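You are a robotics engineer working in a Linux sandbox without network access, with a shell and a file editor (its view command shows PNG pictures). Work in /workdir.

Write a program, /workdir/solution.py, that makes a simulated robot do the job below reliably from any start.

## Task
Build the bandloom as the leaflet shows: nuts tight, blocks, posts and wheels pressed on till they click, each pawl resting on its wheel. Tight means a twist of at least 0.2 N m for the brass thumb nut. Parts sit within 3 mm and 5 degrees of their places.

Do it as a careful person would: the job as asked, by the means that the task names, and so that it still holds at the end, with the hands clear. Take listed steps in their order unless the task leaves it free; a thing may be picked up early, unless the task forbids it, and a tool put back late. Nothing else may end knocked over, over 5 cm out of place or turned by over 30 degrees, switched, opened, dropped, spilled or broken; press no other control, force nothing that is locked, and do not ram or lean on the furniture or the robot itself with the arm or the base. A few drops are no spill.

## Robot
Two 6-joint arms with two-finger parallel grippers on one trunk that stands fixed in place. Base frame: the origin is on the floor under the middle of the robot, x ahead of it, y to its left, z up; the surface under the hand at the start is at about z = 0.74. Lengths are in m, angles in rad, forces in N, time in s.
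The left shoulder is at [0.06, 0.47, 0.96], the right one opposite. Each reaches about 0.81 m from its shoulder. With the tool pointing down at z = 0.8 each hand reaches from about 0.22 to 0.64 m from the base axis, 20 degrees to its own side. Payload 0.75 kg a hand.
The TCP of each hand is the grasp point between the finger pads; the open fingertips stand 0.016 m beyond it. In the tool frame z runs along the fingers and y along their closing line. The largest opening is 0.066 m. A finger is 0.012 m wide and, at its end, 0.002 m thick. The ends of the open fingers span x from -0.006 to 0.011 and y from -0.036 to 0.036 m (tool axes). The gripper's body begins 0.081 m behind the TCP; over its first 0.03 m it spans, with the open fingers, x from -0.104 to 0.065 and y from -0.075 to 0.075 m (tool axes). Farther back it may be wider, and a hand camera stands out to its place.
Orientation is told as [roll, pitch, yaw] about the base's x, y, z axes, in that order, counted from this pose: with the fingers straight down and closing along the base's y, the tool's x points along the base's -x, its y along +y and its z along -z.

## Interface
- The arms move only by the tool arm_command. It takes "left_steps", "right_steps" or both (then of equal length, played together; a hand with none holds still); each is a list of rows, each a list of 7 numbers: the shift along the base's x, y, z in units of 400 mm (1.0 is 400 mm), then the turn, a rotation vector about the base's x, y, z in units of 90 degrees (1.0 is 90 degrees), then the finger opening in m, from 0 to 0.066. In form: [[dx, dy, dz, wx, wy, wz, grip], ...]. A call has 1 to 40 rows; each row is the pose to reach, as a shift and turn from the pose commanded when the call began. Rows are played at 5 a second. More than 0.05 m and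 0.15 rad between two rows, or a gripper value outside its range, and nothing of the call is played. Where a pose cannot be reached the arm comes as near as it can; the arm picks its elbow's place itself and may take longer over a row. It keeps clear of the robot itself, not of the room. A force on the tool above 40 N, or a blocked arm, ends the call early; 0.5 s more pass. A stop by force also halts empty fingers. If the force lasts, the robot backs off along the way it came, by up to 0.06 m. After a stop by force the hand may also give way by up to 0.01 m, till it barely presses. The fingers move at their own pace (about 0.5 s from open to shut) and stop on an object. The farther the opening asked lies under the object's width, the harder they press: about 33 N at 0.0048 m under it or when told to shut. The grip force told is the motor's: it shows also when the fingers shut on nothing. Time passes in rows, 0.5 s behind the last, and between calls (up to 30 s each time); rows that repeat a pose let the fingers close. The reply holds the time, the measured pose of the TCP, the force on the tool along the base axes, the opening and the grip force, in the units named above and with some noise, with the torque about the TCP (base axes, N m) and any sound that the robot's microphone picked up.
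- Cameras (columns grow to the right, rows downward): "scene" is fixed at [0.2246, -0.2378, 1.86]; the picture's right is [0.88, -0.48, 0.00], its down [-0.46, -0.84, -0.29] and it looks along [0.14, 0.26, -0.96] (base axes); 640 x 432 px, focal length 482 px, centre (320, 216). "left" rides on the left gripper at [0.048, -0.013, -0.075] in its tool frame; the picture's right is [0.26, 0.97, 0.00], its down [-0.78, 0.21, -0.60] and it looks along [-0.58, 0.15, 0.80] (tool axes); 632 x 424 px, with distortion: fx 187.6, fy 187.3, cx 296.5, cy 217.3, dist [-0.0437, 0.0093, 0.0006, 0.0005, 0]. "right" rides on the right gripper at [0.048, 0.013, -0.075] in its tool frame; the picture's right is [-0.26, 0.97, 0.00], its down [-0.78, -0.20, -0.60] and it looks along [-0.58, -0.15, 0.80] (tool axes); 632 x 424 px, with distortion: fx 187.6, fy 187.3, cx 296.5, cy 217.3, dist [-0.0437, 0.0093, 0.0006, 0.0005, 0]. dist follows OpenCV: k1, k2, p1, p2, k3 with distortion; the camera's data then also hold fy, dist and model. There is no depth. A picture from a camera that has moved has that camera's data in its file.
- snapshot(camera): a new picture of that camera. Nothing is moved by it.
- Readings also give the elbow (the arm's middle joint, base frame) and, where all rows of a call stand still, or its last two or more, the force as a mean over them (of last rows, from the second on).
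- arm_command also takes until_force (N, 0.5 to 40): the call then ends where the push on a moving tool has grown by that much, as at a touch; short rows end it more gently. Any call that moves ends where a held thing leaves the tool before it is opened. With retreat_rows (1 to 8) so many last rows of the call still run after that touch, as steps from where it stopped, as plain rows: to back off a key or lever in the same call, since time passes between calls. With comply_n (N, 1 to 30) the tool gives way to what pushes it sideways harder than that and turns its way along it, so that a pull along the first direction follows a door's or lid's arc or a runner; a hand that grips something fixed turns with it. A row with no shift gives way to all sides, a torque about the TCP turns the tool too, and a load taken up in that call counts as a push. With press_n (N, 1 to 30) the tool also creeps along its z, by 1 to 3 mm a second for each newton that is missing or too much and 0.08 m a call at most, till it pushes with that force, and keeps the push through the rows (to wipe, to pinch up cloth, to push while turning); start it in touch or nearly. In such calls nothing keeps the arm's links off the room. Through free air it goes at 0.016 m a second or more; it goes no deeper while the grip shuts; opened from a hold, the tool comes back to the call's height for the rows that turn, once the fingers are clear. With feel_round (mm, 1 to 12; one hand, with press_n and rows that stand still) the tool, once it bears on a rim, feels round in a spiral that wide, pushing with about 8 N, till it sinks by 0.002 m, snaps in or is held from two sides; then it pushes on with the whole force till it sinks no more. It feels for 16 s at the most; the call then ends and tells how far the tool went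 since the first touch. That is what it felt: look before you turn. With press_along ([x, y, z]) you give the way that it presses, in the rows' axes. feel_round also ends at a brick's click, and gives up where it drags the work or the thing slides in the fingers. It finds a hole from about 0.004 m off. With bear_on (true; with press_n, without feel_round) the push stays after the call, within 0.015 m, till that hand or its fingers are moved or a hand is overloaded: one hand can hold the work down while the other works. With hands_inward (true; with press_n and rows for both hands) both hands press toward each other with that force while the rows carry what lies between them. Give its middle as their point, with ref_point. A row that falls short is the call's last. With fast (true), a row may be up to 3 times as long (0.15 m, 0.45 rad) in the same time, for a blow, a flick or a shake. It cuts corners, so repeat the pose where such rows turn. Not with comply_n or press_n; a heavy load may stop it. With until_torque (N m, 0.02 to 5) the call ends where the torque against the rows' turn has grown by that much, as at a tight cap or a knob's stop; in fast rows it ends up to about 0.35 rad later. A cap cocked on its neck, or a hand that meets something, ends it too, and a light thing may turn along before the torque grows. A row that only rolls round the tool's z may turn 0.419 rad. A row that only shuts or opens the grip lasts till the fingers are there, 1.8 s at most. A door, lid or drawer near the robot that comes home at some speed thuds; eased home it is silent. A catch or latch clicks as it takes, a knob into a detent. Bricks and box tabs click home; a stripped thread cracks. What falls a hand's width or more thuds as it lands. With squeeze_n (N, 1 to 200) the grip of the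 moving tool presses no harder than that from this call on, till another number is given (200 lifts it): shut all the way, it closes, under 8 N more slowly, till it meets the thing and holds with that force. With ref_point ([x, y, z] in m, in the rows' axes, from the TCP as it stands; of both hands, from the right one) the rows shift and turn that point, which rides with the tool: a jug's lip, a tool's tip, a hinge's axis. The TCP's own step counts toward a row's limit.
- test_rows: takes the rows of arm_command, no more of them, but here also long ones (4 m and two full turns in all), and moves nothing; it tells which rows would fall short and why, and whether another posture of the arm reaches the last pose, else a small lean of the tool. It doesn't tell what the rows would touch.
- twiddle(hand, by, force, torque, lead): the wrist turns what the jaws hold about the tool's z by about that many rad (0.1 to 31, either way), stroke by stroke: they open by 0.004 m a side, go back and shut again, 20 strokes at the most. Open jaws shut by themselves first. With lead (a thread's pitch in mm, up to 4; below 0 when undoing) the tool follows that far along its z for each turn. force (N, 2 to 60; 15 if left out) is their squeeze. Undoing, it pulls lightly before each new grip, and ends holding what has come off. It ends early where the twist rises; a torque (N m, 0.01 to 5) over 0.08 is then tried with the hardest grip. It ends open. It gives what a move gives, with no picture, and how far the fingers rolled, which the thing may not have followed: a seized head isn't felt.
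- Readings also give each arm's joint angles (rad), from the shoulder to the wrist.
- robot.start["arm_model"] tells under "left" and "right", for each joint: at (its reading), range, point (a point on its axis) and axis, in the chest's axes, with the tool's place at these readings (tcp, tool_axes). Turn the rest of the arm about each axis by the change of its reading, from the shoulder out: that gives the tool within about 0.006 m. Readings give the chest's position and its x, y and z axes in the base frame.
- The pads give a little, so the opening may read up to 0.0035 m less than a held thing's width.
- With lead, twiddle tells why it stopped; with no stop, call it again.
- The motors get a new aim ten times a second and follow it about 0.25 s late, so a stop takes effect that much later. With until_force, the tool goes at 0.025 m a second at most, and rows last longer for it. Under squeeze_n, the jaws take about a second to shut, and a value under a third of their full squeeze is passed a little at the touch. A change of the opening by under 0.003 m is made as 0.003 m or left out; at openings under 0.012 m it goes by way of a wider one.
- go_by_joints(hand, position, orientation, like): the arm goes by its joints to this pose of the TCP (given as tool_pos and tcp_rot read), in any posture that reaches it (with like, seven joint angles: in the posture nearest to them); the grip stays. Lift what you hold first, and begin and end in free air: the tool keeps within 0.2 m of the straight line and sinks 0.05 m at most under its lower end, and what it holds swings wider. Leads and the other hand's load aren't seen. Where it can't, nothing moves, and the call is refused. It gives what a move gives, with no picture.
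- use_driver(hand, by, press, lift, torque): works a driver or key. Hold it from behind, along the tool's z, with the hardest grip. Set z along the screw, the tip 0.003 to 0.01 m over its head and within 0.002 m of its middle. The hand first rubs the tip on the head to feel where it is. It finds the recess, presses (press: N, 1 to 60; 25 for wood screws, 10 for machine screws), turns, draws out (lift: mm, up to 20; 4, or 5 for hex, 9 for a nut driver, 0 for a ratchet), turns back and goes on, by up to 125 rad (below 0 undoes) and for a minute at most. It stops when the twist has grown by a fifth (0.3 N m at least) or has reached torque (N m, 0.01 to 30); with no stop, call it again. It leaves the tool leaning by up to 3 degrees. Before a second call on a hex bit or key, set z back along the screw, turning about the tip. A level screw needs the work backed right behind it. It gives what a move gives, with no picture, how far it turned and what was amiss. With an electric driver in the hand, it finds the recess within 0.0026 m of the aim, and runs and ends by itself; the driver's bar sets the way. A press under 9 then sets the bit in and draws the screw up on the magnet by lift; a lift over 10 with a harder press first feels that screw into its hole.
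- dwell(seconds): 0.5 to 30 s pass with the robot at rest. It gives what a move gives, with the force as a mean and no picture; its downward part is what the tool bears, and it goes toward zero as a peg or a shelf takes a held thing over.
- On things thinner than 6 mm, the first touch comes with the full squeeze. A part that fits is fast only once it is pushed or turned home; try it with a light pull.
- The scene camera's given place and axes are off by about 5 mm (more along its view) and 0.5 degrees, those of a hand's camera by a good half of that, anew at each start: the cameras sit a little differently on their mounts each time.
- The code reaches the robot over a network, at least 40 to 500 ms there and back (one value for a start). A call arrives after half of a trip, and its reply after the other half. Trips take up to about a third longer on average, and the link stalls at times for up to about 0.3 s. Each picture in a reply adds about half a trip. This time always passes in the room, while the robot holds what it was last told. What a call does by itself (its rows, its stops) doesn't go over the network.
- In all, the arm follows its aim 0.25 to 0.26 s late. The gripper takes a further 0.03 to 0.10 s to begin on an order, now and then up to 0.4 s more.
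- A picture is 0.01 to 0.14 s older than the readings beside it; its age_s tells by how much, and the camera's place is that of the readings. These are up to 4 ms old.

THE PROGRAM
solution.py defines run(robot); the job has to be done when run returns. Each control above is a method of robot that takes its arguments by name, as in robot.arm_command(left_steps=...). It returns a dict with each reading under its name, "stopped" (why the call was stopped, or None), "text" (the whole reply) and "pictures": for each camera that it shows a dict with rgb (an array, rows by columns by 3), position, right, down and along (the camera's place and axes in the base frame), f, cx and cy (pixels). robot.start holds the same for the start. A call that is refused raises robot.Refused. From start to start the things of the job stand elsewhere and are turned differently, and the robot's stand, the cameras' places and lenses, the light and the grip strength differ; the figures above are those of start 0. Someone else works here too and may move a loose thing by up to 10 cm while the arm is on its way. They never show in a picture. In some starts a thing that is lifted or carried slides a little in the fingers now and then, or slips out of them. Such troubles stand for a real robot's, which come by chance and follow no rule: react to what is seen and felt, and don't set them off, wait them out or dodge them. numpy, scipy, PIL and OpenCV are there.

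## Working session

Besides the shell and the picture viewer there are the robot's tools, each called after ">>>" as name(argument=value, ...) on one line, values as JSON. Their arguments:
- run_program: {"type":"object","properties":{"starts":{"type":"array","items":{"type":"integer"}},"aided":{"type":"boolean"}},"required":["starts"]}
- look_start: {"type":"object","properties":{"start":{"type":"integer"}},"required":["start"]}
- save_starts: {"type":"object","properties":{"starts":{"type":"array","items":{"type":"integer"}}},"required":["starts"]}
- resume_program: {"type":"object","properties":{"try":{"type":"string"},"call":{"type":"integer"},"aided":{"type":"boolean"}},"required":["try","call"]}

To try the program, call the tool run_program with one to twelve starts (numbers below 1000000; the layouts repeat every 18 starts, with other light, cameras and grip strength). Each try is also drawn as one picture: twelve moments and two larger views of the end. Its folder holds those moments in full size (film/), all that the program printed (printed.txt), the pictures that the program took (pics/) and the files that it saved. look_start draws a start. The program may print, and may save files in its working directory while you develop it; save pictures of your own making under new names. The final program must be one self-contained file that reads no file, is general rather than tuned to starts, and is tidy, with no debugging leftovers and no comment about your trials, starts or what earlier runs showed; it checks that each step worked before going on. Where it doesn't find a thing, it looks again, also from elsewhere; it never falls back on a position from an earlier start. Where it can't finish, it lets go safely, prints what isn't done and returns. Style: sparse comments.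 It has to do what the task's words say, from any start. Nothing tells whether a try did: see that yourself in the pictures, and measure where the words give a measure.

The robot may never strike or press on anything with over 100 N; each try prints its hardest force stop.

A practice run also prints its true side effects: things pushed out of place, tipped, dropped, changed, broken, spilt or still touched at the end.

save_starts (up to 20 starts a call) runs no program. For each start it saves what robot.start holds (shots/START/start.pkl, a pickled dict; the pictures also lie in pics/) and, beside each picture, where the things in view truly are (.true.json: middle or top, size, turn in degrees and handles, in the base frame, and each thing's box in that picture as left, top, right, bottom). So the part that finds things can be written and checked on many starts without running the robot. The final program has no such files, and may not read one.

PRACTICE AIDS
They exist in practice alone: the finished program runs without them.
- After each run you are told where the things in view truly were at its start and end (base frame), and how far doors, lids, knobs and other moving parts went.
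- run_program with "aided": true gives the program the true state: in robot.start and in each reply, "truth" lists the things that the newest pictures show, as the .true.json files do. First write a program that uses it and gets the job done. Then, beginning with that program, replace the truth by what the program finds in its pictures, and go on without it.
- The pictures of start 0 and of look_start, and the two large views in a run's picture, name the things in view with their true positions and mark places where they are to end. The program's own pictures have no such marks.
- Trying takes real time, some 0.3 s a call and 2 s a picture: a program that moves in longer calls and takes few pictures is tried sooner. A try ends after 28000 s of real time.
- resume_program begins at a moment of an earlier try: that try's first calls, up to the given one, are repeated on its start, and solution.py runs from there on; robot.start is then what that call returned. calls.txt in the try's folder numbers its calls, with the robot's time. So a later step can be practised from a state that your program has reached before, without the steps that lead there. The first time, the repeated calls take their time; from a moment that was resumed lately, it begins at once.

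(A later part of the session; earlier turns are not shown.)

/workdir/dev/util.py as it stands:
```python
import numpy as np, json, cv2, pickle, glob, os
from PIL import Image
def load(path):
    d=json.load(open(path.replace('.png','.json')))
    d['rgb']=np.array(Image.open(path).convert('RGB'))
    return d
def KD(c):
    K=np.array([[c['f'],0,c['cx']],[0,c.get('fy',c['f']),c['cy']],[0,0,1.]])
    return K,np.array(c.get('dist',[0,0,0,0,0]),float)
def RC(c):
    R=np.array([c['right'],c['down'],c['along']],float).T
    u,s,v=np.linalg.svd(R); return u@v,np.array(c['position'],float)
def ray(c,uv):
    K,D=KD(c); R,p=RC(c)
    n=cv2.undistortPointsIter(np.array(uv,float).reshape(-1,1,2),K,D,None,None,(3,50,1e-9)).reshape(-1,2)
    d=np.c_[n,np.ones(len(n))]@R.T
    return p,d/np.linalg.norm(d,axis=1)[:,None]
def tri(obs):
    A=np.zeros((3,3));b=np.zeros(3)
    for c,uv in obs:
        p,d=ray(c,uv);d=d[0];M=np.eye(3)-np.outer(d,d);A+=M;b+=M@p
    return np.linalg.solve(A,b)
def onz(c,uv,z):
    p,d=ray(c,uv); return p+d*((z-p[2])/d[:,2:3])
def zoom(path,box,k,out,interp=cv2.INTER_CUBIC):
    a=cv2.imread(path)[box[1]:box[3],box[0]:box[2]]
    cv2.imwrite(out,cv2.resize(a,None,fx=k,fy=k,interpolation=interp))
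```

```bash
cd /workdir && cat src/c_see.py && cat dev/param_parts.py && cat dev/lib0.py dev/explore_lib.py
```

```text
# ---------------------------------------------------------------- pictures and edge fitting

def sample(image, uv):
    uv = np.asarray(uv, np.float32)
    flat = uv.reshape(-1, 2)
    flat = np.r_[flat, np.zeros((-len(flat) % 256 + 256, 2), np.float32)].reshape(-1, 256, 2)
    out = cv2.remap(image, flat, None, cv2.INTER_LINEAR, borderMode=cv2.BORDER_REPLICATE)
    return out.reshape((-1,) + image.shape[2:])[:uv.size // 2].reshape(uv.shape[:-1] + image.shape[2:])


class View:
    """A picture with its camera; T is the camera's pose, x to the right, y down, z along the view."""

    def __init__(self, picture):
        self.rgb = np.asarray(picture['rgb'], np.uint8)
        u, _, v = np.linalg.svd(np.array([picture['right'], picture['down'], picture['along']]).T)
        self.T = pose(u @ v, picture['position'])
        self.f = np.array([picture['f'], picture.get('fy', picture['f'])])
        self.c = np.array([picture['cx'], picture['cy']]) + PIXEL_ORIGIN
        self.dist = np.array(picture.get('dist', np.zeros(5)), float)
        self.size = np.array(self.rgb.shape[1::-1])
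        self.tone = np.sqrt(self.rgb.astype(np.float32) + 12) * 16
        self.screens = []

    def lens(self, X):
        """Pixels of points in the camera's frame."""
        k1, k2, p1, p2 = self.dist[:4]
        z = np.maximum(X[..., 2], 1e-3)
        x, y = X[..., 0] / z, X[..., 1] / z
        r2 = np.minimum(x * x + y * y, 6)
        k = 1 + r2 * (k1 + k2 * r2)
        return np.stack([x * k + 2 * p1 * x * y + p2 * (r2 + 2 * x * x),
                         y * k + p1 * (r2 + 2 * y * y) + 2 * p2 * x * y], -1) * self.f + self.c

    def project(self, P):
        return self.lens((np.asarray(P) - self.T[:3, 3]) @ self.T[:3, :3])

    def rays(self, uv):
        K = np.array([[self.f[0], 0, self.c[0]], [0, self.f[1], self.c[1]], [0, 0, 1]])
        xy = cv2.undistortPoints(np.array(uv, float).reshape(-1, 1, 2), K, self.dist).reshape(-1, 2)
        return unit(np.c_[xy, np.ones(len(xy))]) @ self.T[:3, :3].T

    def on_level(self, uv, z):
        d = self.rays(uv)
        return self.T[:3, 3] + d * (z - self.T[2, 3]) / np.minimum(d[:, 2:], -1e-3)

    def inside(self, uv, margin=3):
        return ((uv > margin) & (uv < self.size - 1 - margin)).all(-1)

    def open_to(self, P, others=()):
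        """Which points are in the picture and not behind the hand or the given (shape, pose) pairs."""
        ok = self.inside(self.project(P))
        for shape, T, grow in self.screens + [(s, T, -0.00025) for s, T in others]:
            back, i = inv(T), np.flatnonzero(ok)
            ok[i] = ~shape.hides(apply(back, P[i]), apply(back, self.T[:3, 3]), grow)
        return ok


class Edges:
    """The edge samples of one shape that one view can show."""

    def __init__(self, view, shape, T, others=(), spacing=2.5):
        self.view, self.shape = view, shape
        eye = apply(inv(T), view.T[:3, 3])
        sight = unit(eye - shape.P)
        a, b = (sight * shape.N1).sum(1), (sight * shape.N2).sum(1)
        outline = a * b < 0
        i = np.flatnonzero(outline | (~shape.smooth & (a > 0.02) & (b > 0.02)))
        P = apply(T, shape.P[i])
        span = np.linalg.norm(view.project(P + shape.T[i] @ T[:3, :3].T * shape.length[i, None]) - view.project(P), axis=1)
        span = np.minimum(span, 4 * spacing) * view.inside(view.project(P))
        keep = np.diff(np.floor(np.r_[0, np.cumsum(span)] / spacing)) > 0
        i, P = i[keep], P[keep]
        self.possible = len(i)
        ok = ~shape.hides(shape.P[i], eye)
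        self.own = int(ok.sum())
        ok[ok] = view.open_to(P[ok], others)
        self.i = i = i[ok]
        self.outline, self.line = outline[i], shape.line[i]
        self.P, self.T = shape.P[i], shape.T[i]
        self.sense = np.where(a[i] > b[i], 1.0, -1.0) * np.sign((np.cross(shape.N1[i], shape.N2[i]) * self.T).sum(1) + 1e-9)

    def __len__(self):
        return len(self.i)

    def place(self, T):
        """World points, their pixels, and the edge normals in the picture (outward on outlines)."""
        P = apply(T, self.P)
        uv = self.view.project(P)
        t = unit(self.view.project(P + self.T @ T[:3, :3].T * 1e-4) - uv)
        return P, uv, np.c_[-t[:, 1], t[:, 0]] * self.sense[:, None]

    def slopes(self, P, uv, n):
        """How far each sample moves along its normal, in pixels for a metre along each world axis."""
        return np.stack([((self.view.project(P + e * 1e-5) - uv) * n).sum(1) for e in np.eye(3)], 1) * 1e5

    def contrast(self, uv, n, offsets):
        """Edge strength across each sample at evenly spaced offsets, averaged a little along the edge."""
        step = offsets[1] - offsets[0]
        reach = max(1, int(round(0.75 / step)))
        s = offsets[0] + step * np.arange(-reach, len(offsets) + reach)
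        grid = uv[:, None] + n[:, None] * s[:, None]
        along = np.c_[n[:, 1], -n[:, 0]][:, None] * 0.8
        tone = sample(self.view.tone, grid + along) + sample(self.view.tone, grid - along)
        g = (tone[:, 2 * reach:] - tone[:, :-2 * reach]) / (4 * reach * step)
        joined = ((self.line[1:] == self.line[:-1]) & (np.abs(np.diff(uv, axis=0)).max(1) < 12))[:, None, None].astype(np.float32)
        total, count = g.copy(), np.ones((len(g), 1, 1), np.float32)
        total[1:] += g[:-1] * joined
        total[:-1] += g[1:] * joined
        count[1:] += joined
        count[:-1] += joined
        return np.sqrt(((total / count) ** 2).mean(2))

    def match(self, uv, n, sigma):
        """For each sample: the offset of the picture's edge along the normal, and the trust in it."""
        step = 0.5 if sigma < 2.1 else 1.0
        k = int(np.ceil((2.2 * sigma + 1) / step))
        s = np.arange(-k, k + 1) * step
        g = self.contrast(uv, n, s)
        a, b, c = g[:, :-2], g[:, 1:-1], g[:, 2:]
        at = s[1:-1] + step * np.clip(0.5 * (c - a) / np.maximum(2 * b - a - c, 1e-6), -0.5, 0.5)
        w = (b >= a) * (b > c) * strength(b) * np.exp(-0.5 * (at / sigma) ** 2)
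        total = w.sum(1)
        return (w * at).sum(1) / (total + 1e-9), total / (total + 0.25), w.max(1)


def strength(g):
    g = np.maximum(g - 0.8, 0)
    return g / (g + 3.0)


PIXEL_ORIGIN = -0.5


# ---------------------------------------------------------------- the kit

def mirrored(half):
    return half + [(-x, z) for x, z in reversed(half)]


def at_mm(x=0.0, y=0.0, z=0.0):
    return shift(x * MM, y * MM, z * MM)


def base_shape(D):
    s = Shape(3).box(-152, 152, -115.5, 115.5, -D.bt, 0)
    for y in (D.mid + D.dow, D.mid - D.dow):
        for x in (-D.dx, D.dx):
            s.lathe([(D.dr, 0), (D.dr, D.dh - 1), (D.dr - 1, D.dh)], at_mm(x, y))
    for y in (D.mid + D.stud, D.mid - D.stud):
        s.lathe([(D.sr, 0), (D.sr, D.sh - 1), (D.sr - 1, D.sh)], at_mm(0, y))
    return s.lathe([(D.pr, 0), (D.pr, D.ph - 1), (D.pr - 1, D.ph)], at_mm(D.px, D.py)).done()


def side_shape(D, eared):
    """The wall's middle plane is y = 0; the flange lies toward +y."""
    rise = [(D.e1, D.H), (D.e2, D.eH), (D.e3, D.eH), (D.e4, D.h)] if eared else [(D.r1, D.H), (D.r2, D.h)]
    half = [(148, 0), (148, D.cz), (D.cx, D.H), (D.bx + D.bw, D.H), (D.bx + D.bw, D.bz), (D.bx - D.bw, D.bz), (D.bx - D.bw, D.H)] + rise + [
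        (D.nx + D.nw, D.h), (D.nx + D.nw, D.nz), (D.nx - D.nw, D.nz), (D.nx - D.nw, D.h), (D.mw, D.h), (D.mw, D.mz)]
    s = Shape().prism(mirrored(half), -D.wt, D.wt, UPRIGHT).box(-D.fx, D.fx, D.wt, D.fy, 0, D.ft)
    for x, y, r in ((-D.dx, D.wall - D.dow, D.hr), (D.dx, D.wall - D.dow, D.hr), (0, D.wall - D.stud, D.hr2)):
        s.circle(r, D.ft, at_mm(x, y))
    for x in (-D.ex, D.ex) if eared else ():
        s.lathe([(D.er, D.wt), (D.er, D.el - 1), (D.er - 1, D.el)], at_mm(x, 0, D.ez) @ UPRIGHT)
    return s.done()


def brace_shape(D):
    half = [(D.k1, 0), (D.k1, D.kz), (D.k2, D.kz), (D.k2, 0), (99, 0), (99, D.kh)]
    return Shape().prism(mirrored(half), -D.kt, D.kt, UPRIGHT).done()


def beam_shape(D):
    """Along z, with the brass end up; z = 0 is the middle of the barrel."""
    return Shape().lathe([(D.jr - 1, -D.j0), (D.jr, 1 - D.j0), (D.jr, -D.j1), (D.br - 1, -D.j1), (D.br, 1 - D.j1), (D.br, D.j1 - 1), (D.br - 1, D.j1), (D.jr, D.j1),
                          (D.jr, D.c0), (D.cr, D.c0), (D.cr, D.c1), (D.ar, D.c1), (D.ar, D.a1 - 1), (D.ar - 1, D.a1)]).done()


def block_shape(D):
    """z = 0 is the shoulder under the head."""
    return Shape(1.5).box(-D.ow, D.ow, -D.ot, D.ot, 0, D.oh).box(-D.sw, D.sw, -D.st, D.st, -D.sl, 0).done()


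def post_shape(D):
    half = [(D.p0, 0), (D.p1, D.pH), (D.ps, D.pH), (D.ps, D.pz)]
    return Shape(1.5).prism(mirrored(half), -D.pt, D.pt, UPRIGHT).box(-D.tw, D.tw, -D.tt, D.tt, -D.tl, 0).done()


def pawl_shape(D):
    """The eye is at the origin; the arm lies along x and the tooth points toward -y."""
    a0 = np.arcsin(D.aw / D.ey)
    eye = [(D.ey * np.cos(a), D.ey * np.sin(a)) for a in np.linspace(a0, 2 * PI - a0, 16)]
    arm = [(D.t0, -D.aw2), (D.t1, -D.ty), (D.t2, -D.ty), (D.t3, -D.aw2), (D.al, -D.aw2), (D.al, D.aw3), (D.ak, D.aw4)]
    s = Shape(1.5).prism(eye + arm, -6, 6, solid=False).circle(D.eh, 6).circle(D.eh, -6, facing=-1)
    s.solid([(x, y, z) for x, y in eye for z in (-6, 6)])
    return s.solid([(x, y, z) for x, y in [eye[0], eye[-1]] + arm[-3:] for z in (-6, 6)]).done()


def wheel_shape(D):
    """z = 0 is the face with the bore; the knob is up."""
    s = Shape(1.5).lathe([(D.w0, D.wz), (D.w0, D.w3), (D.w4, 28)])
    return s.lathe([(D.wr, 0), (D.wr, D.wz)]).done()


def nut_shape(D):
    return Shape(1.5).lathe([(D.nb, -7), (D.nb, D.nq), (D.nr, D.nq), (D.nr, 7)]).circle(D.nh, 7).circle(D.nh, -7, facing=-1).done()


def bobbin_shape(D):
    half = [(D.yr, D.yz), (16, D.yz), (16, D.yh)]
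    s = Shape(1.5).lathe([(r, -z) for r, z in reversed(half)] + half)
    return s.circle(D.yo, D.yh).circle(D.yo, -D.yh, facing=-1).done()


def heddle_shape(D):
    """z = 0 is the underside of the top bar."""
    s = Shape().box(-100, 100, -D.ht, D.ht, 0, D.hh).box(-D.hw, D.hw, -D.ht, D.ht, -D.hb, -D.hc)
    return s.solid(list(itertools.product((-D.hw + 4, D.hw - 4), (-2, 2), (-D.hc, 0)))).done()


def socket_shape(D, wide):
    x, h = (D.ux, D.uh) if wide else (D.vx, D.vh)
    y = D.uy if wide else D.vy
    return Shape(1.5).box(-x, x, -y, y, 0, h).box(D.uw - x, x - D.uw, D.uw - y, y - D.uw, 0, h, hole=True).done()


def mat_shape(D):
    return Shape(6).box(-D.mx, D.mx, -D.my, D.my, -9, 0).done()


DIMS = dict(bt=12, mid=-19, dow=53.5, stud=40, wall=82, dx=70, dr=3, dh=9, sr=4, sh=22, pr=3, ph=49, px=70, py=96,
            H=75, h=46, cz=65, cx=138, bx=115, bw=6.3, bz=50, r1=84, r2=70, e1=95, e2=90, e3=74, e4=70, eH=89, nx=55, nw=6.3, nz=38, mw=10, mz=38,
            wt=6, fx=85, fy=58, ft=8, hr=3.3, hr2=4.3, ex=82, ez=81, er=3, el=24,
            k1=75.6, k2=88.4, kz=8, kh=22, kt=6,
            jr=6, j0=89, j1=74, br=14, c0=91, cr=8, c1=94, ar=6, a1=111,
            ow=14, ot=7, oh=14, sw=6, st=6, sl=19,
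            p0=16, p1=11, pH=60, ps=4.3, pz=46, pt=8, tw=10, tt=6, tl=8,
            ey=8.5, aw=4, aw2=4, aw3=1, aw4=3, ak=30, t0=31, t1=33, t2=34, t3=35, ty=7, al=41.5, eh=3.3,
            w0=14, wz=8, w1=15, w2=13, w3=25, w4=10, wr=21,
            nr=13, nb=7.5, nq=-3, nh=4, yr=13, yz=23.5, yh=27.5, yo=3.5, ht=4, hh=14, hw=62, hb=68, hc=58,
            ux=18, uy=13, uh=12, uw=6, vx=13.5, vy=13.5, vh=18, mx=168, my=431)


class Dims:
    def __init__(self, d):
        self.__dict__.update(d)


MAKERS = dict(base=base_shape, plain=lambda D: side_shape(D, False), eared=lambda D: side_shape(D, True), brace=brace_shape, beam=beam_shape,
              block=block_shape, post=post_shape, pawl=pawl_shape, wheel=wheel_shape, nut=nut_shape, bobbin=bobbin_shape, heddle=heddle_shape,
              socket=lambda D: socket_shape(D, False), wide_socket=lambda D: socket_shape(D, True), mat=mat_shape)
import sys,time,glob,json,pickle,os
for f in ('/workdir/src/a_geom.py','/workdir/dev/param_parts.py','/workdir/src/c_see.py'): exec(compile(open(f).read(),f,'exec'))
from util import load
from mont import mont
np.set_printoptions(precision=4,suppress=True,linewidth=200)
def topdown(view,z,x0,x1,y0,y1,s=4000,grid=0.01,T=np.eye(4),lab=2):
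    xs=x1-(np.arange(int((x1-x0)*s))+.5)/s;ys=y1-(np.arange(int((y1-y0)*s))+.5)/s
    X,Y=np.meshgrid(xs,ys,indexing='ij');uv=view.project(apply(T,np.stack([X,Y,np.full_like(X,z)],-1))).astype(np.float32)
    im=cv2.remap(np.ascontiguousarray(view.rgb[...,::-1]),uv,None,cv2.INTER_CUBIC)
    if grid:
        for x in np.arange(np.ceil(x0/grid),x1/grid):
            for y in np.arange(np.ceil(y0/grid),y1/grid): cv2.circle(im,(int((y1-y*grid)*s),int((x1-x*grid)*s)),1,(0,255,0),-1)
            if x%lab==0: cv2.putText(im,'%d'%round(x*grid*1000),(0,int((x1-x*grid)*s)+4),0,.4,(0,255,255),1)
        for y in np.arange(np.ceil(y0/grid),y1/grid):
            if y%lab==0: cv2.putText(im,'%d'%round(y*grid*1000),(int((y1-y*grid)*s)-10,10),0,.4,(0,255,255),1)
    return im
def overlay(view,things,k=2,crop=None,flip=True,spacing=2.0,im=None):
    im=cv2.resize(np.ascontiguousarray(view.rgb[...,::-1]),None,fx=k,fy=k,interpolation=cv2.INTER_CUBIC)
    for j,(s,T) in enumerate(things):
        e=Edges(view,s,T,things[:j]+things[j+1:],spacing)
        if not len(e): continue
        P,uv,n=e.place(T)
        for (u,v),o in zip((uv+.5)*k-.5,e.outline): cv2.circle(im,(int(u*16),int(v*16)),10,(0,255,0) if o else (255,200,0),-1,cv2.LINE_AA,4)
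    if crop is not None: im=im[max(0,int(crop[1]*k)):int(crop[3]*k),max(0,int(crop[0]*k)):int(crop[2]*k)]
    return np.ascontiguousarray(im[::-1,::-1]) if flip else im
import numpy as np, pickle, time
from scipy.spatial.transform import Rotation as Rot
R0=np.diag([-1.,1,-1])
np.set_printoptions(precision=4,suppress=True,linewidth=200)
def rpy(r,p,y): return Rot.from_euler('xyz',[r,p,y]).as_matrix()@R0
def Rz(a): c,s=np.cos(a),np.sin(a);return np.array([[c,-s,0],[s,c,0],[0,0,1.]])
def Ry(a): c,s=np.cos(a),np.sin(a);return np.array([[c,0,s],[0,1.,0],[-s,0,c]])
def Rx(a): c,s=np.cos(a),np.sin(a);return np.array([[1.,0,0],[0,c,-s],[0,s,c]])
LO=np.array([-3.05,-1.815,0.035,-3.05,-1.83,-3.05]);HI=np.array([3.05,1.22,3.1,3.05,2.199,3.05])
UP=np.hypot(.06,.3);BEND=np.arctan2(.06,.3)
def sh(side): return np.array([0.06,0.47 if side=='left' else -0.47,0.96])
def fk(side,q):
    A=Rz(q[0])@Ry(q[1]);B=A@Ry(q[2]);R=B@Rz(q[3])@Ry(q[4])@Rz(q[5])
    return sh(side)+A@[.06,0,.3]+B[:,2]*.3+R[:,2]*.2,R
def ik(side,p,R):
    w=p-0.2*R[:,2]-sh(side);r=np.hypot(w[0],w[1]);d=np.linalg.norm(w)
    if d>0.597 or d<0.15: return None
    e=np.arccos((d*d-UP*UP-.09)/(2*UP*.3))
    q=np.zeros(6);q[0]=np.arctan2(w[1],w[0]);q[2]=e+BEND
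    q[1]=np.arctan2(r,w[2])-np.arctan2(.3*np.sin(e),UP+.3*np.cos(e))-BEND
    M=(Rz(q[0])@Ry(q[1]+q[2])).T@R
    q[4]=np.arccos(M[2,2]);q[3]=np.arctan2(M[1,2],M[0,2]);q[5]=np.arctan2(M[2,1],-M[2,0])
    if abs(q[3])>2.2: q[4]*=-1;q[3]-=np.pi*np.sign(q[3]);q[5]-=np.pi*np.sign(q[5])
    return q if (q>LO+.03).all() and (q<HI-.03).all() else None
LOG=[]
class Arm:
    def __init__(s,robot,side):
        s.r=robot;s.side=side;s.last=robot.start
        s.p,s.R=s.meas();s.g=0.066
    def meas(s): return np.array(s.last[s.side+'_tool_pos']),rpy(*s.last[s.side+'_tcp_rot'])
    def q(s):
        q=np.array(s.last[s.side+'_joint angles'])[[0,1,3,4,5,6]]
        return q*([-1,1,1,-1,1,-1] if s.side=='left' else 1)
    def go(s,p,R,g=None,step=0.04,hold=0,quiet=True,**kw):
        g=s.g if g is None else g
        p=np.array(p,float)
        if ik(s.side,p,R) is None: print('unreachable',p);return None
        d=p-s.p;w=Rot.from_matrix(R@s.R.T).as_rotvec()
        n=int(max(1,np.ceil(np.linalg.norm(d)/step),np.ceil(np.linalg.norm(w)/0.14)))
        rows=[list(d*k/n/0.4)+list(w*k/n/(np.pi/2))+[g] for k in range(1,n+1)]
        rows+=[rows[-1]]*hold
        o=s.r.arm_command(**{s.side+'_steps':rows},**kw)
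        s.p=p;s.R=R;s.g=g;s.last=o
        e=np.array(o[s.side+'_tool_pos'])-s.p;er=Rot.from_matrix(rpy(*o[s.side+'_tcp_rot'])@R.T).as_rotvec()
        LOG.append((s.side,p,R,{k:v for k,v in o.items() if k!='pictures'}))
        if not quiet or o['stopped'] or np.linalg.norm(e)>0.04: print(s.side,'go',s.p,'err mm',e*1000,'deg',np.degrees(er),'F',o[s.side+'_contact_force'],o['stopped'],'t',o['clock'])
        return o
    def go2(s,p,R,**kw):
        p=np.array(p,float)
        if s.go(p+[0,0,0.012],R,**kw) is None: return None
        e=p-s.meas()[0]
        if np.linalg.norm(e)>0.004: s.go(s.p+e,R,**kw)
        return s.last
    def snap(s): return s.r.snapshot(camera=s.side)
def savelog(): pickle.dump(LOG,open('log.pkl','wb'))
HAND=np.array([[0,.036,.016],[0,-.036,.016]]+[[x,y,z] for x in(-.104,.065) for y in (-.075,.075) for z in(-.081,-.12)]+[[.07,0,-.06]])
def low(p,R): return (p+HAND@R.T)[:,2].min()
```

View /workdir/start0/pics/000_scene.png

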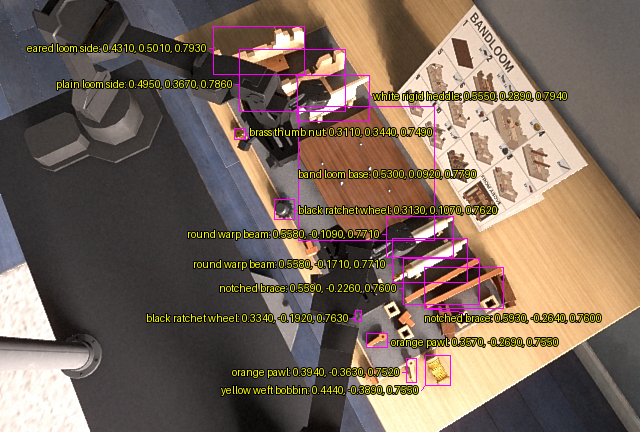

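View /workdir/pics/leaflet.png

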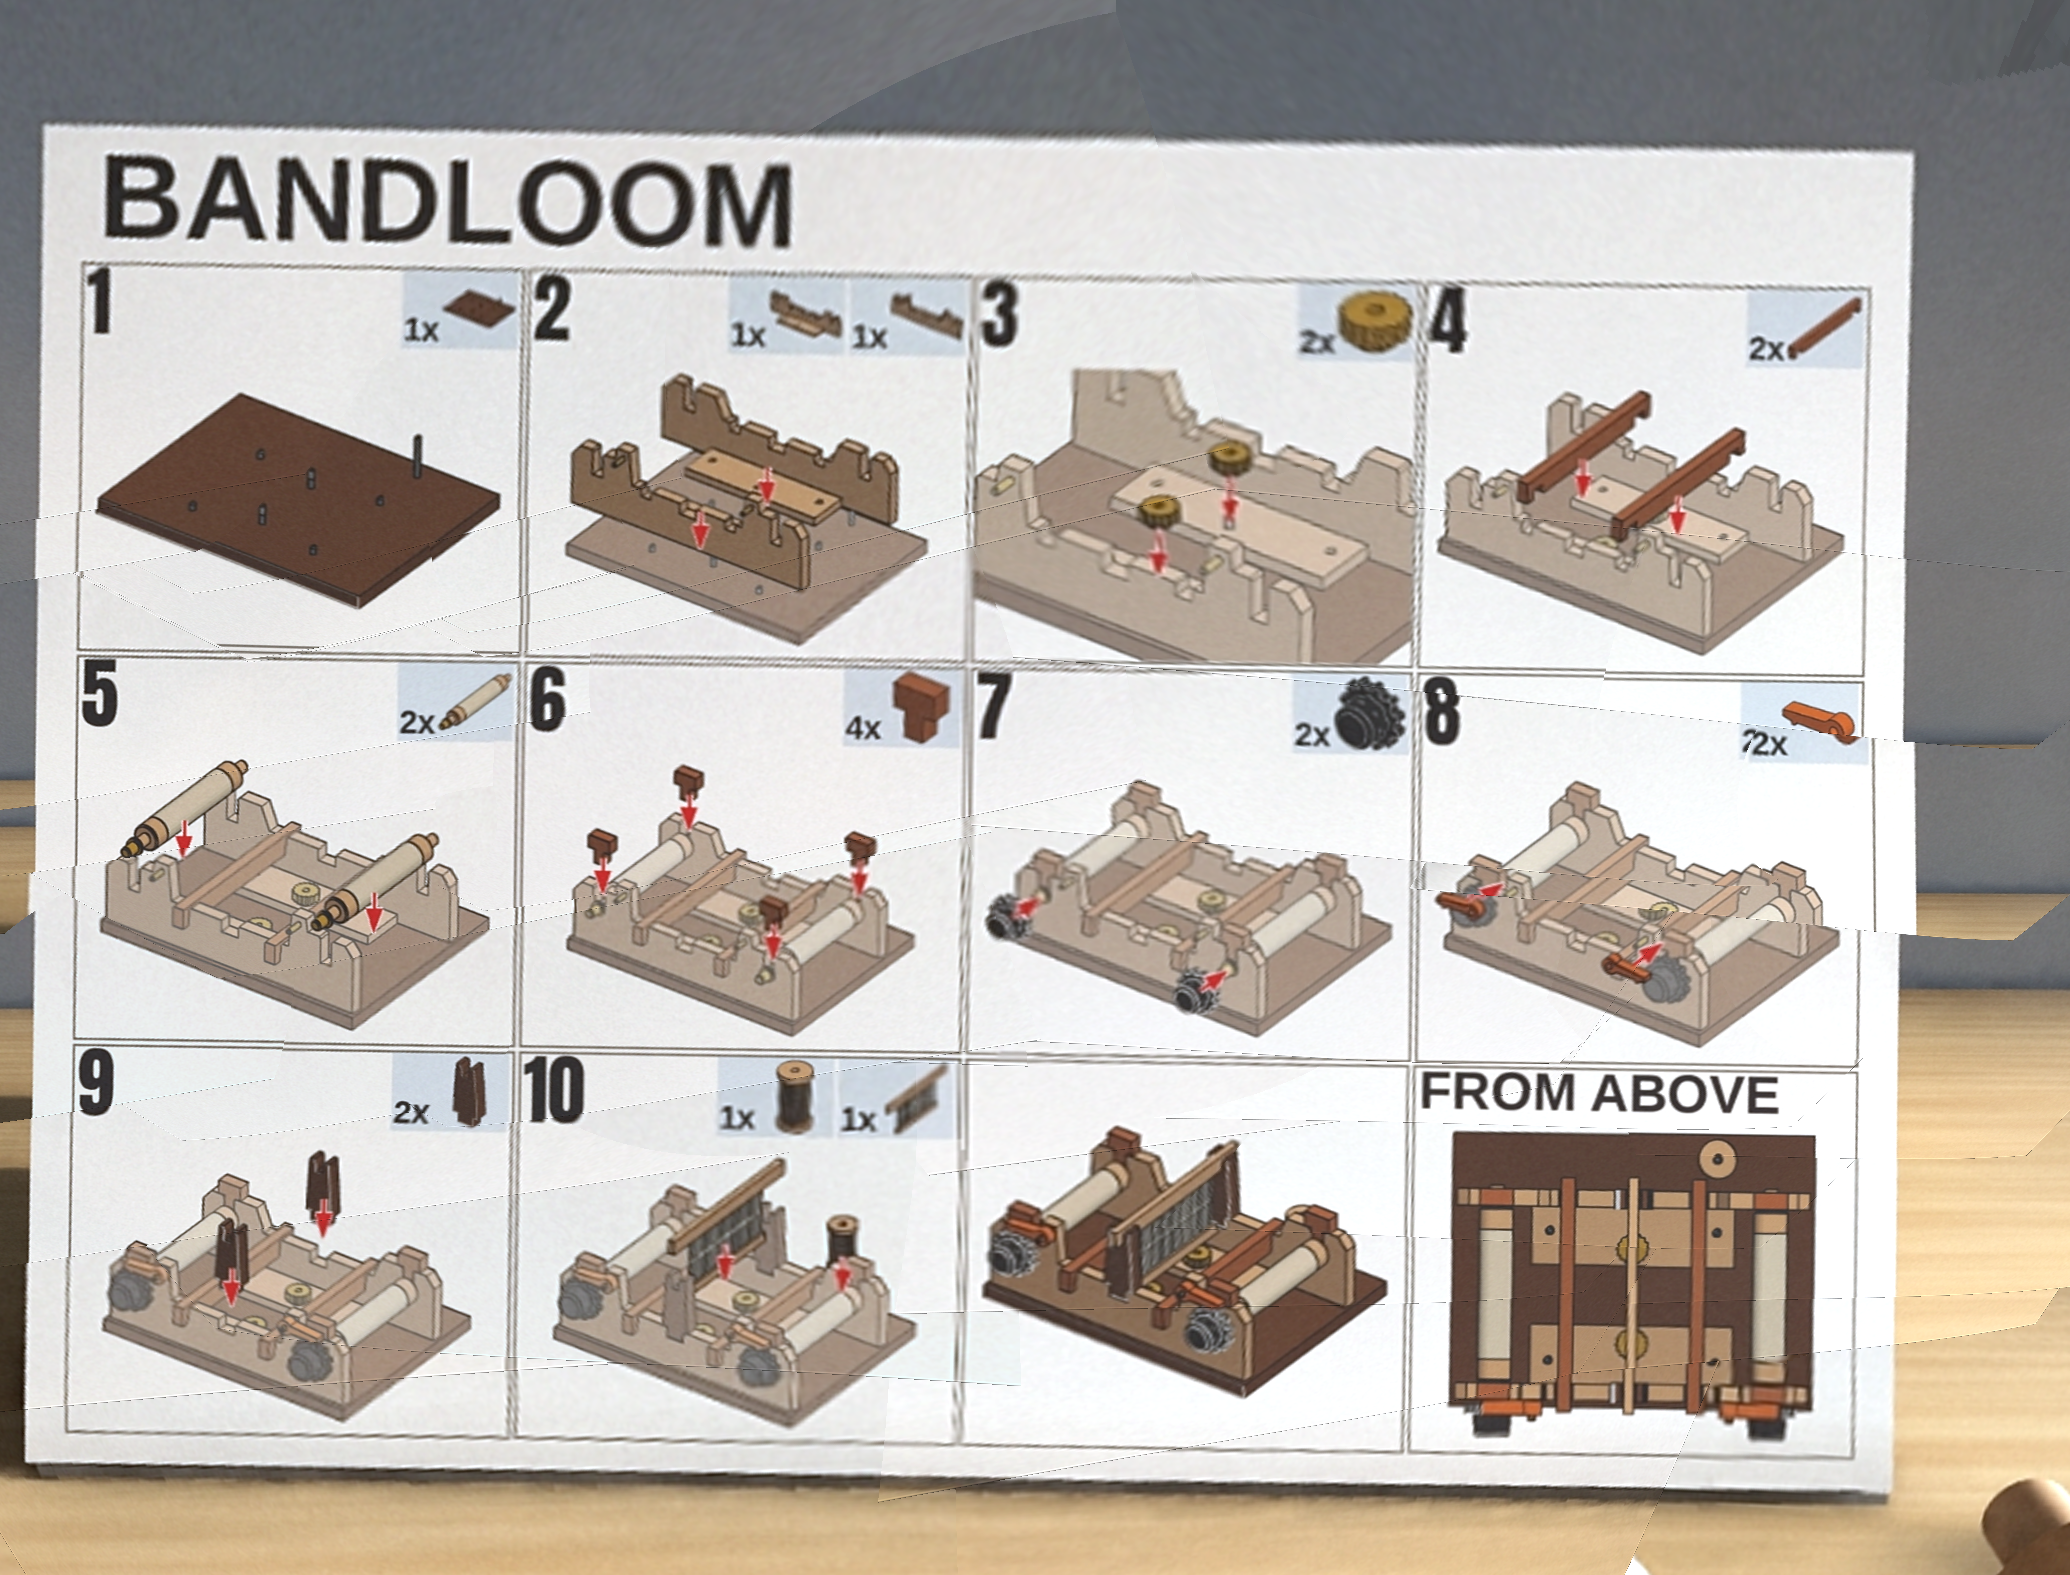

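```bash
cd /workdir && cat dev/bundle.py dev/bundle2.py dev/kinfit.py dev/scene0.py dev/show.py dev/util.py dev/mont.py; ls pics runs
```

```text
from scene0 import *
from explore_lib import ik,fk,rpy
P='../runs/006_start0/pics/'
def field(view,r):
    t=cv2.GaussianBlur(view.tone,(0,0),0.8)
    gx=cv2.Sobel(t,cv2.CV_32F,1,0)/8;gy=cv2.Sobel(t,cv2.CV_32F,0,1)/8
    a,b,c=(gx*gx).mean(2),(gy*gy).mean(2),(gx*gy).mean(2)
    m=np.sqrt(a+b);th=0.5*np.arctan2(2*c,a-b);s=strength(m*0.5)
    out=[]
    k=cv2.getStructuringElement(cv2.MORPH_ELLIPSE,(2*r+1,2*r+1))
    for i in range(12):
        x=(s*np.exp((np.cos(2*(th-i*PI/12))-1)*7)).astype(np.float32)
        x=cv2.GaussianBlur(cv2.dilate(x,k),(0,0),r*.6+.1)
        out.append(x-0.7*cv2.GaussianBlur(x,(0,0),3*r+3))
    return np.array(out)
class MView(View):
    def open_to(s,P,others=()):
        ok=View.open_to(s,P,others);uv=s.project(P[ok]).astype(int)
        if s.mask is not None: ok[ok]=~s.mask[uv[:,1],uv[:,0]]
        return ok
def views():
    files=sorted(glob.glob(P+'*_[lr]*.png'))[2:]
    V=[]
    masks={}
    for side in('left','right'):
        m=np.zeros((424,632),np.uint8)
        if side=='left':
            for poly in ([(228,156),(150,162),(80,190),(30,240),(0,250),(0,424),(120,424),(190,290),(242,180)],[(350,188),(440,225),(530,280),(632,300),(632,424),(400,424),(345,210)]): cv2.fillPoly(m,[np.array(poly)],1)
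        else:
            for poly in ([(232,182),(140,222),(50,275),(0,300),(0,424),(175,424),(236,200)],[(354,152),(450,152),(540,172),(632,225),(632,424),(470,424),(410,290),(350,175)]): cv2.fillPoly(m,[np.array(poly)],1)
        masks[side]=cv2.dilate(m,np.ones((7,7)))>0
    for f in files:
        v=MView(load(f));v.side='left' if 'left' in f else 'right';v.mask=masks[v.side];v.name=os.path.basename(f)[:-4];v.T0=v.T.copy();v.tone=v.tone.astype(np.float16);V.append(v)
    return V
def near(v,ob,S,d=0.4):
    return [j for j,(k,T) in enumerate(ob) if norm(apply(T,S[k].middle)-v.T[:3,3])-S[k].radius<d]
def all_edges(v,ob,S,spacing,d=0.3):
    th=[(S[k],T) for k,T in ob];out=[]
    for j in near(v,ob,S,d):
        e=Edges(v,S[ob[j][0]],ob[j][1],th[:j]+th[j+1:],spacing)
        if len(e)>3: out.append((j,e))
    return out
def coarse(v,ob,S,st=0.010,sr=0.04,rng=np.random.default_rng(0)):
    v.tone=v.tone.astype(np.float32)
    es=all_edges(v,ob,S,5)
    Pw,n,w=[],[],[]
    for j,e in es:
        a,b,c=e.place(ob[j][1]);Pw.append(a);n.append(c);w.append(np.where(e.outline,1,.5)*np.clip(.25/np.linalg.norm(a-v.T[:3,3],axis=1),0,2)**1.5)
    Pw,n,w=map(np.concatenate,(Pw,n,w));b=np.round(np.arctan2(n[:,1],n[:,0])/PI*12).astype(int)%12
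    sel=rng.choice(len(Pw),min(len(Pw),350),replace=False,p=w/w.sum());Pw,b=Pw[sel],b[sel]
    def sc(X,F):
        R=Rotation.from_rotvec(X[:,3:]).as_matrix()@v.T[:3,:3]
        uv=v.lens(np.matmul((Pw[None]-(v.T[:3,3]+X[:,None,:3])).astype(np.float32),R.astype(np.float32)));ok=v.inside(uv);uv=np.where(ok[...,None],uv+.5,0).astype(int)
        return (F[b,uv[...,1],uv[...,0]]*ok*~v.mask[uv[...,1],uv[...,0]]).mean(1)
    sig=np.array([st]*3+[sr]*3);X=rng.normal(size=(4000,6))*sig
    for r,k in((7,.3),(4,.15),(2,.07),(1,.035)):
        F=field(v,r)
        for it in range(3):
            s=sc(X,F)-0.0015*((X/sig)**2).sum(1);o=np.argsort(-s)[:40];E=X[o];best=s[o[0]]
            X=np.r_[E,np.repeat(E,25,0)+rng.normal(size=(1000,6))*sig*k*rng.uniform(.2,1,(1000,1))+(E[rng.integers(40,size=1000)]-E[rng.integers(40,size=1000)])*rng.uniform(0,.6,(1000,1))]
    v.T=nudged(v.T,E[0]);v.tone=v.tone.astype(np.float16)
    return best
def refine_cam(v,ob,S,sigmas=(3,2,1.5,1,1),prior=(0.02,0.06)):
    v.tone=v.tone.astype(np.float32)
    for k,sg in enumerate(sigmas):
        if k%2==0: es=all_edges(v,ob,S,3)
        H=np.diag([prior[0]**-2]*3+[prior[1]**-2]*3);g=H@diff(v.T0,v.T);tot=[]
        for j,e in es:
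            Pw,uv,n=e.place(ob[j][1]);G=e.slopes(Pw,uv,n);r,w,q=e.match(uv,n,sg);J=-np.c_[G,np.cross(Pw-v.T[:3,3],G)]
            H+=(J.T*w)@J*.2;g+=J.T@(w*r)*.2;tot.append(q)
        v.T=nudged(v.T,np.linalg.solve(H,g)*1.3)
    v.tone=v.tone.astype(np.float16)
    return np.concatenate(tot).mean()
if __name__=='__main__':
    ob=initial();V=views();res={}
    for v in V[int(sys.argv[1])::2]:
        a=coarse(v,ob,S);b=refine_cam(v,ob,S);res[v.name]=(v.T,a,b)
        d=diff(v.T,v.T0);print(v.name,'%.2f %.2f'%(a,b),(d[:3]*1000).round(1),np.degrees(d[3:]).round(1),flush=True)
    pickle.dump(res,open('cams%s.pkl'%sys.argv[1],'wb'))
from bundle import *
import re,inspect
FIX={'mid'} if 0 else set()
def shapes_with_jac(dims):
    S={};JD={};keys=list(dims)
    class Rec:
        def __init__(s,d): s.d=d;s.used=set()
        def __getattr__(s,k): s.used.add(k);return s.d[k]
    orig=Shape.count;odone=Shape.done
    for k,f in MAKERS.items():
        rec=[];Shape.count=lambda s,l:(rec.append(orig(s,l)),rec[-1])[1]
        r=Rec(dims);S[k]=f(r);JD[k]=([],[])
        def quick(s): s.P=np.concatenate(s.rows)[:,:3];return s
        Shape.done=quick
        for u in r.used:
            it=iter(rec);Shape.count=lambda s,l:next(it)
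            d=dict(dims);d[u]+=1e-4;JD[k][0].append(keys.index(u));JD[k][1].append((f(Dims(d)).P-S[k].P)/1e-4)
        JD[k]=(np.array(JD[k][0]),np.stack(JD[k][1],-1));Shape.done=odone
    Shape.count=orig
    return S,JD
def step(V,ob,dims,sg,ob0,dims0,dsig=2.0,dmax=0.25):
    S,JD=shapes_with_jac(dims);keys=list(dims)
    nv,no=len(V),len(ob);N=6*(nv+no)+len(keys);H=np.zeros((N,N));g=np.zeros(N);Q={}
    for a,v in enumerate(V):
        v.tone=v.tone.astype(np.float32);qq=[]
        for j,e in all_edges(v,ob,S,3,dmax):
            k,T=ob[j];Pw,uv,n=e.place(T);G=e.slopes(Pw,uv,n);r,w,q=e.match(uv,n,sg)
            J=np.c_[-G,-np.cross(Pw-v.T[:3,3],G),G,np.cross(Pw-T[:3,3],G),np.einsum('ni,nik->nk',G@T[:3,:3],JD[k][1][e.i])]
            ix=np.r_[6*a+np.arange(6),6*(nv+j)+np.arange(6),6*(nv+no)+JD[k][0]]
            w=w*.3
            H[np.ix_(ix,ix)]+=(J.T*w)@J;g[ix]+=J.T@(w*r);Q.setdefault(j,[]).append(q);qq.append(q)
        v.q=np.concatenate(qq).mean()
        v.tone=v.tone.astype(np.float16)
        i=6*a+np.arange(6);W=np.array([.02]*3+[.06]*3)**-2;H[i,i]+=W;g[i]+=W*diff(v.T0,v.T)
    for j,(k,T) in enumerate(ob):
        i=6*(nv+j)+np.arange(6);W=np.array([.01]*3+[.3]*3)**-2
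        flat=j in FLAT
        if flat: W=np.array([.01,.01,.01,.0005,.0005,.3])**-2
        if k in('beam',): W=np.array([.01,.01,.01,.01,.01,.1])**-2
        H[i,i]+=W;g[i]+=W*diff(ob0[j][1],T)
        if j in TRUE:
            c=apply(T,S[k].middle);J=np.c_[np.eye(3),np.cross(np.eye(3),c-T[:3,3]).T];w=0.0004**-2
            H[np.ix_(i,i)]+=w*J.T@J;g[i]+=w*J.T@(TRUE[j]-c)
        if flat and k!='heddle' and k!='mat':
            z=apply(T,S[k].corners)[:,2].min();w=0.0001**-2;H[i[2],i[2]]+=w;g[i[2]]+=w*(0.749-z)
    i=6*(nv+no)+np.arange(len(keys));H[i,i]+=np.array([1e4 if k in FIXED else dsig**-2 for k in keys]);g[i]+=np.array([(dims0[k]-dims[k])*(1e4 if k in FIXED else 4.**-2) for k in keys])
    x=np.linalg.solve(H,g)*1.3
    for a,v in enumerate(V): v.T=nudged(v.T,x[6*a:6*a+6])
    for j in range(no): ob[j][1]=nudged(ob[j][1],x[6*(nv+j):6*(nv+j)+6])
    for k,d in zip(keys,x[6*(nv+no):]): dims[k]+=d
    return S,{j:np.concatenate(q).mean() for j,q in Q.items()}
FLAT={0,1,2,3,4,5,8,11,14,15,21,22,23,24,25,26,27}
FIXED={'wall'}
_o=initial();TRUE={j:apply(_o[j][1],S[_o[j][0]].middle) for j in list(range(9))+[11,14,15]}
def restore():
    V=views();ob,dims,cams=pickle.load(open('state.pkl','rb'))
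    for v in V: v.T,v.q=cams[v.name]
    d=dict(DIMS);d.update({k:x for k,x in dims.items() if k in d})
    return V,ob,d
def store(V,ob,dims): pickle.dump((ob,dims,{v.name:(v.T,getattr(v,'q',0)) for v in V}),open('state.pkl','wb'))
if __name__=='__main__':
    V=views();c=pickle.load(open('cams0.pkl','rb'));c.update(pickle.load(open('cams1.pkl','rb')))
    for v in V: v.T=c[v.name][0];v.q=c[v.name][2]
    ob=initial();dims=dict(DIMS);U=[v for v in V if v.q>0.39]
    for sg in (4,4,3,3,3,2,2,2,1.5,1.5,1,1):
        S,Q=step(U,ob,dims,sg,initial(),DIMS,dsig=.3 if sg>3 else 1.5);print(sg,np.mean([v.q for v in U]),flush=True)
    print({(j,ob[j][0]):round(float(q),2) for j,q in sorted(Q.items())});print(' '.join('%s=%.1f'%kv for kv in dims.items()));store(V,ob,dims)
from bundle2 import *
from explore_lib import Rz,Ry,sh
from scipy.optimize import least_squares
V,ob,dims=restore()
LOG=pickle.load(open('../runs/006_start0/log.pkl','rb'))
def chain(side,q):
    A=Rz(q[0])@Ry(q[1]);B=A@Ry(q[2]);C=B@Rz(q[3]);Dd=C@Ry(q[4]);R=Dd@Rz(q[5])
    s=sh(side);e=s+A@[.06,0,.3];w=e+B[:,2]*.3;p=w+R[:,2]*.2
    ax=np.array([EZ,A[:,1],B[:,1],B[:,2],C[:,1],R[:,2]]);pt=np.array([s,s,e,w,w,w])
    return pose(R,p),ax,pt
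def grav(side,q):
    T,ax,pt=chain(side,q);R=T[:3,:3]
    ms=[(1,.8,(pt[1]+pt[2])/2+(pt[2]-pt[1])*.2),(2,.7,(pt[2]+pt[3])/2),(5,.9,pt[3]+R@[-.01,0,.08])]
    return np.array([sum(ax[i]@np.cross(c-pt[i],-9.81*m*EZ) for l,m,c in ms if l>=i) for i in range(6)])
data={}
for side in('left','right'):
    rows=[]
    for v in V:
        if v.side!=side or v.q<.58: continue
        L=[(norm(apply(pose(rpy(*o[side+'_tcp_rot']),o[side+'_tool_pos']),np.array([.048,-.013 if side=='left' else .013,-.075]))-v.T0[:3,3]),i) for i,(s,p,R,o) in enumerate(LOG) if s==side]
        d,i=min(L);o=LOG[i][3];Tt=pose(rpy(*o[side+'_tcp_rot']),o[side+'_tool_pos'])
        qm=np.array(o[side+'_joint angles'])[[0,1,3,4,5,6]]*([-1,1,1,-1,1,-1] if side=='left' else 1)
        rows.append((v,Tt,qm,ik(side,LOG[i][1],LOG[i][2]),d))
    C=np.mean([inv(r[1])@r[0].T0 for r in rows],0);u,_,vv=np.linalg.svd(C[:3,:3]);C[:3,:3]=u@vv
    print(side,len(rows),C,max(r[4] for r in rows))
    data[side]=rows,C
    qs=[ik(side,*(lambda T:(T[:3,3],T[:3,:3]))(r[0].T0@inv(C))) for r in rows];qs=[a if a is not None else r[2] for a,r in zip(qs,rows)]
    print('q ik - q read',np.std([a-r[2] for a,r in zip(qs,rows)],0),np.mean([a-r[2] for a,r in zip(qs,rows)],0))
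    G=[grav(side,q) for q in qs]
    def pred(x,i):
        q=qs[i]+x[:6]+x[12:18]*G[i]+x[18:24]*np.tanh(G[i]/.05)+x[24:30]*np.sin(qs[i])+x[30:36]*np.cos(qs[i])+x[42:48]*np.tanh((rows[i][3]-qs[i])/.002)
        T=chain(side,q)[0];s=sh(side)
        T=shift(*(s+x[36:39]))@pose(expm(x[39:42]))@shift(*-s)@T
        return T@C@pose(expm(x[9:12]),x[6:9])
    def res(x,sig): return np.r_[np.concatenate([diff(r[0].T,pred(x,i))/([.0005]*3+[.003]*3) for i,r in enumerate(rows)]),x/sig]
    for name,on in [('off',[0]),('grav',[0,1]),('grav+play',[0,1,2]),('grav+ecc',[0,1,3]),('grav+base',[0,1,4]),('grav+drive',[0,1,5]),('all',[0,1,2,3,4,5])]:
        sig=np.full(48,1e-6);sig[:6]=.03;sig[6:9]=.003;sig[9:12]=.006
        if 1 in on: sig[12:18]=.02
        if 2 in on: sig[18:24]=.01
        if 3 in on: sig[24:36]=.01
        if 4 in on: sig[36:39]=.003;sig[39:42]=.01
        if 5 in on: sig[42:48]=.01
        x=least_squares(res,np.zeros(48),args=(sig,),loss='soft_l1',x_scale=sig,max_nfev=15).x
        r=np.array([diff(r[0].T,pred(x,i)) for i,r in enumerate(rows)])
        print(name,(np.median(abs(r[:,:3]),0)*1480).round(2),np.degrees(np.median(abs(r[:,3:]),0)*1.48).round(2))
        if name in('grav','all'): print((x*1000).round(1).reshape(-1,6))
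    J=[]
    for i,r in enumerate(rows):
        T=r[0].T@inv(C@pose(expm(x[9:12]),x[6:9]));q=ik(side,T[:3,3],T[:3,:3])
        if q is not None: J.append(np.r_[qs[i],q-qs[i],G[i]])
    np.save('J_%s.npy'%side,J)
from lib0 import *
D=Dims(DIMS);S={k:f(D) for k,f in MAKERS.items()}
def Z(a): return turn(EZ,np.radians(a))
def centred(k,R,c): return pose(R[:3,:3],np.array(c)-R[:3,:3]@S[k].middle)
LIE=turn(EX,-PI/2)
def initial():
  return [['base',moved(Z(-90),[.53,.092,.761])],['plain',centred('plain',Z(180),[.495,.367,.7865])],['eared',centred('eared',Z(174),[.431,.501,.7935])],
  ['heddle',centred('heddle',Z(0),[.555,.289,.794])],['brace',centred('brace',Z(0),[.559,-.226,.76])],['brace',centred('brace',Z(-4),[.593,-.264,.76])],
  ['beam',centred('beam',turn(EY,-PI/2),[.558,-.109,.771])],['beam',centred('beam',turn(EY,-PI/2),[.558,-.171,.771])],
  ['pawl',centred('pawl',Z(180)@turn(EX,PI),[.357,-.269,.755])],['pawl',centred('pawl',Z(-107)@turn(EY,.22),[.394,-.363,.752])],
  ['bobbin',centred('bobbin',Z(-2)@LIE@turn(EX,.0),[.444,-.389,.755])],['nut',centred('nut',Z(0),[.359,.233,.756])],['nut',centred('nut',turn(EY,-.26),[.311,.344,.749])],
  ['wheel',centred('wheel',turn(EY,-.366),[.313,.107,.762])],['wheel',centred('wheel',Z(0),[.334,-.192,.763])],
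  ['block',centred('block',Z(-10)@LIE,[.38,-.073,.756])],['block',centred('block',Z(178)@LIE,[.328,-.013,.756])],['block',centred('block',Z(12)@LIE,[.438,-.262,.758])],['block',centred('block',Z(0)@LIE,[.308,-.328,.752])],
  ['post',centred('post',Z(-18)@LIE,[.514,-.305,.757])],['post',centred('post',Z(-12)@LIE,[.67,-.311,.755])],
  *[['socket',shift(.421,-.107-.06*i,.749)] for i in range(4)],['wide_socket',shift(.55,-.323,.749)],['wide_socket',shift(.623,-.323,.749)],['mat',shift(.49,.087,.749)]]
from bundle2 import *
V,ob,dims=restore();S={k:f(Dims(dims)) for k,f in MAKERS.items()};th=[(S[k],T) for k,T in ob]
def best(j,n=3,at=None):
    k,T=ob[j];c=apply(T,S[k].middle if at is None else np.array(at)*MM);L=[]
    for v in V:
        if v.q<0.45: continue
        uv=v.project(c[None])[0]
        if v.inside(uv,25) and v.open_to(c[None],th[:j]+th[j+1:])[0]: L.append((norm(c-v.T[:3,3]),v,uv))
    L.sort(key=lambda a:a[0]);return L[:n]
def virt(v,c,half,size=330):
    z=unit(c-v.T[:3,3]);x=unit(np.cross(z,EZ+.3*v.T[:3,1]));y=np.cross(z,x);f=size/2/(half/norm(c-v.T[:3,3]))
    g=(np.arange(size)-size/2+.5)/f;X,Y=np.meshgrid(g,g);uv=v.project(v.T[:3,3]+z+X[...,None]*x+Y[...,None]*y).astype(np.float32)
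    im=cv2.remap(np.ascontiguousarray(v.rgb[...,::-1]),uv,None,cv2.INTER_CUBIC)
    def pr(P): d=P-v.T[:3,3];return np.c_[d@x,d@y]/(d@z)[:,None]*f+size/2-.5
    return im,pr
def tile(j,v,at=None,half=None,size=330,draw=True):
    k,T=ob[j];c=apply(T,S[k].middle if at is None else np.array(at)*MM);im,pr=virt(v,c,half or S[k].radius*1.15,size)
    e=Edges(v,S[k],T,th[:j]+th[j+1:],1.5)
    if draw:
      for (u,w),o in zip(pr(apply(T,e.P)),e.outline): cv2.circle(im,(int(u*16),int(w*16)),16,(0,255,0) if o else (255,200,0),-1,cv2.LINE_AA,4)
    cv2.putText(im,'%d %s'%(j,v.name[:3]),(2,12),0,.45,(255,0,255),1)
    return im
import numpy as np, json, cv2, pickle, glob, os
from PIL import Image
def load(path):
    d=json.load(open(path.replace('.png','.json')))
    d['rgb']=np.array(Image.open(path).convert('RGB'))
    return d
def KD(c):
    K=np.array([[c['f'],0,c['cx']],[0,c.get('fy',c['f']),c['cy']],[0,0,1.]])
    return K,np.array(c.get('dist',[0,0,0,0,0]),float)
def RC(c):
    R=np.array([c['right'],c['down'],c['along']],float).T
    u,s,v=np.linalg.svd(R); return u@v,np.array(c['position'],float)
def ray(c,uv):
    K,D=KD(c); R,p=RC(c)
    n=cv2.undistortPointsIter(np.array(uv,float).reshape(-1,1,2),K,D,None,None,(3,50,1e-9)).reshape(-1,2)
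    d=np.c_[n,np.ones(len(n))]@R.T
    return p,d/np.linalg.norm(d,axis=1)[:,None]
def tri(obs):
    A=np.zeros((3,3));b=np.zeros(3)
    for c,uv in obs:
        p,d=ray(c,uv);d=d[0];M=np.eye(3)-np.outer(d,d);A+=M;b+=M@p
    return np.linalg.solve(A,b)
def onz(c,uv,z):
    p,d=ray(c,uv); return p+d*((z-p[2])/d[:,2:3])
def zoom(path,box,k,out,interp=cv2.INTER_CUBIC):
    a=cv2.imread(path)[box[1]:box[3],box[0]:box[2]]
    cv2.imwrite(out,cv2.resize(a,None,fx=k,fy=k,interpolation=interp))
import sys,cv2,numpy as np
def mont(files,out,cols=3,rot=True,k=1.0,crop=None):
    ims=[]
    for f in files:
        a=cv2.imread(f) if isinstance(f,str) else f
        if crop: a=a[crop[1]:crop[3],crop[0]:crop[2]]
        if rot and isinstance(f,str) and 'scene' not in f: a=np.ascontiguousarray(a[::-1,::-1])
        a=cv2.resize(a,None,fx=k,fy=k,interpolation=cv2.INTER_CUBIC if k>1 else cv2.INTER_AREA)
        if isinstance(f,str): cv2.putText(a,f.split('/')[-1][:-4],(3,14),0,0.5,(0,255,255),1)
        ims.append(a)
    h=max(a.shape[0] for a in ims);w=max(a.shape[1] for a in ims)
    W=np.zeros((h*((len(ims)+cols-1)//cols),w*cols,3),np.uint8)
    for i,a in enumerate(ims): W[(i//cols)*h:(i//cols)*h+a.shape[0],(i%cols)*w:(i%cols)*w+a.shape[1]]=a
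    cv2.imwrite(out,W)
if __name__=='__main__': mont(sys.argv[3:],sys.argv[1],int(sys.argv[2]))
pics:
leaflet.png
m.png
m2.png
scenes0.png
scenes1.png
scenes2.png
z.png

runs:
002_start1
003_start0
004_start0
005_start0
006_start0
```

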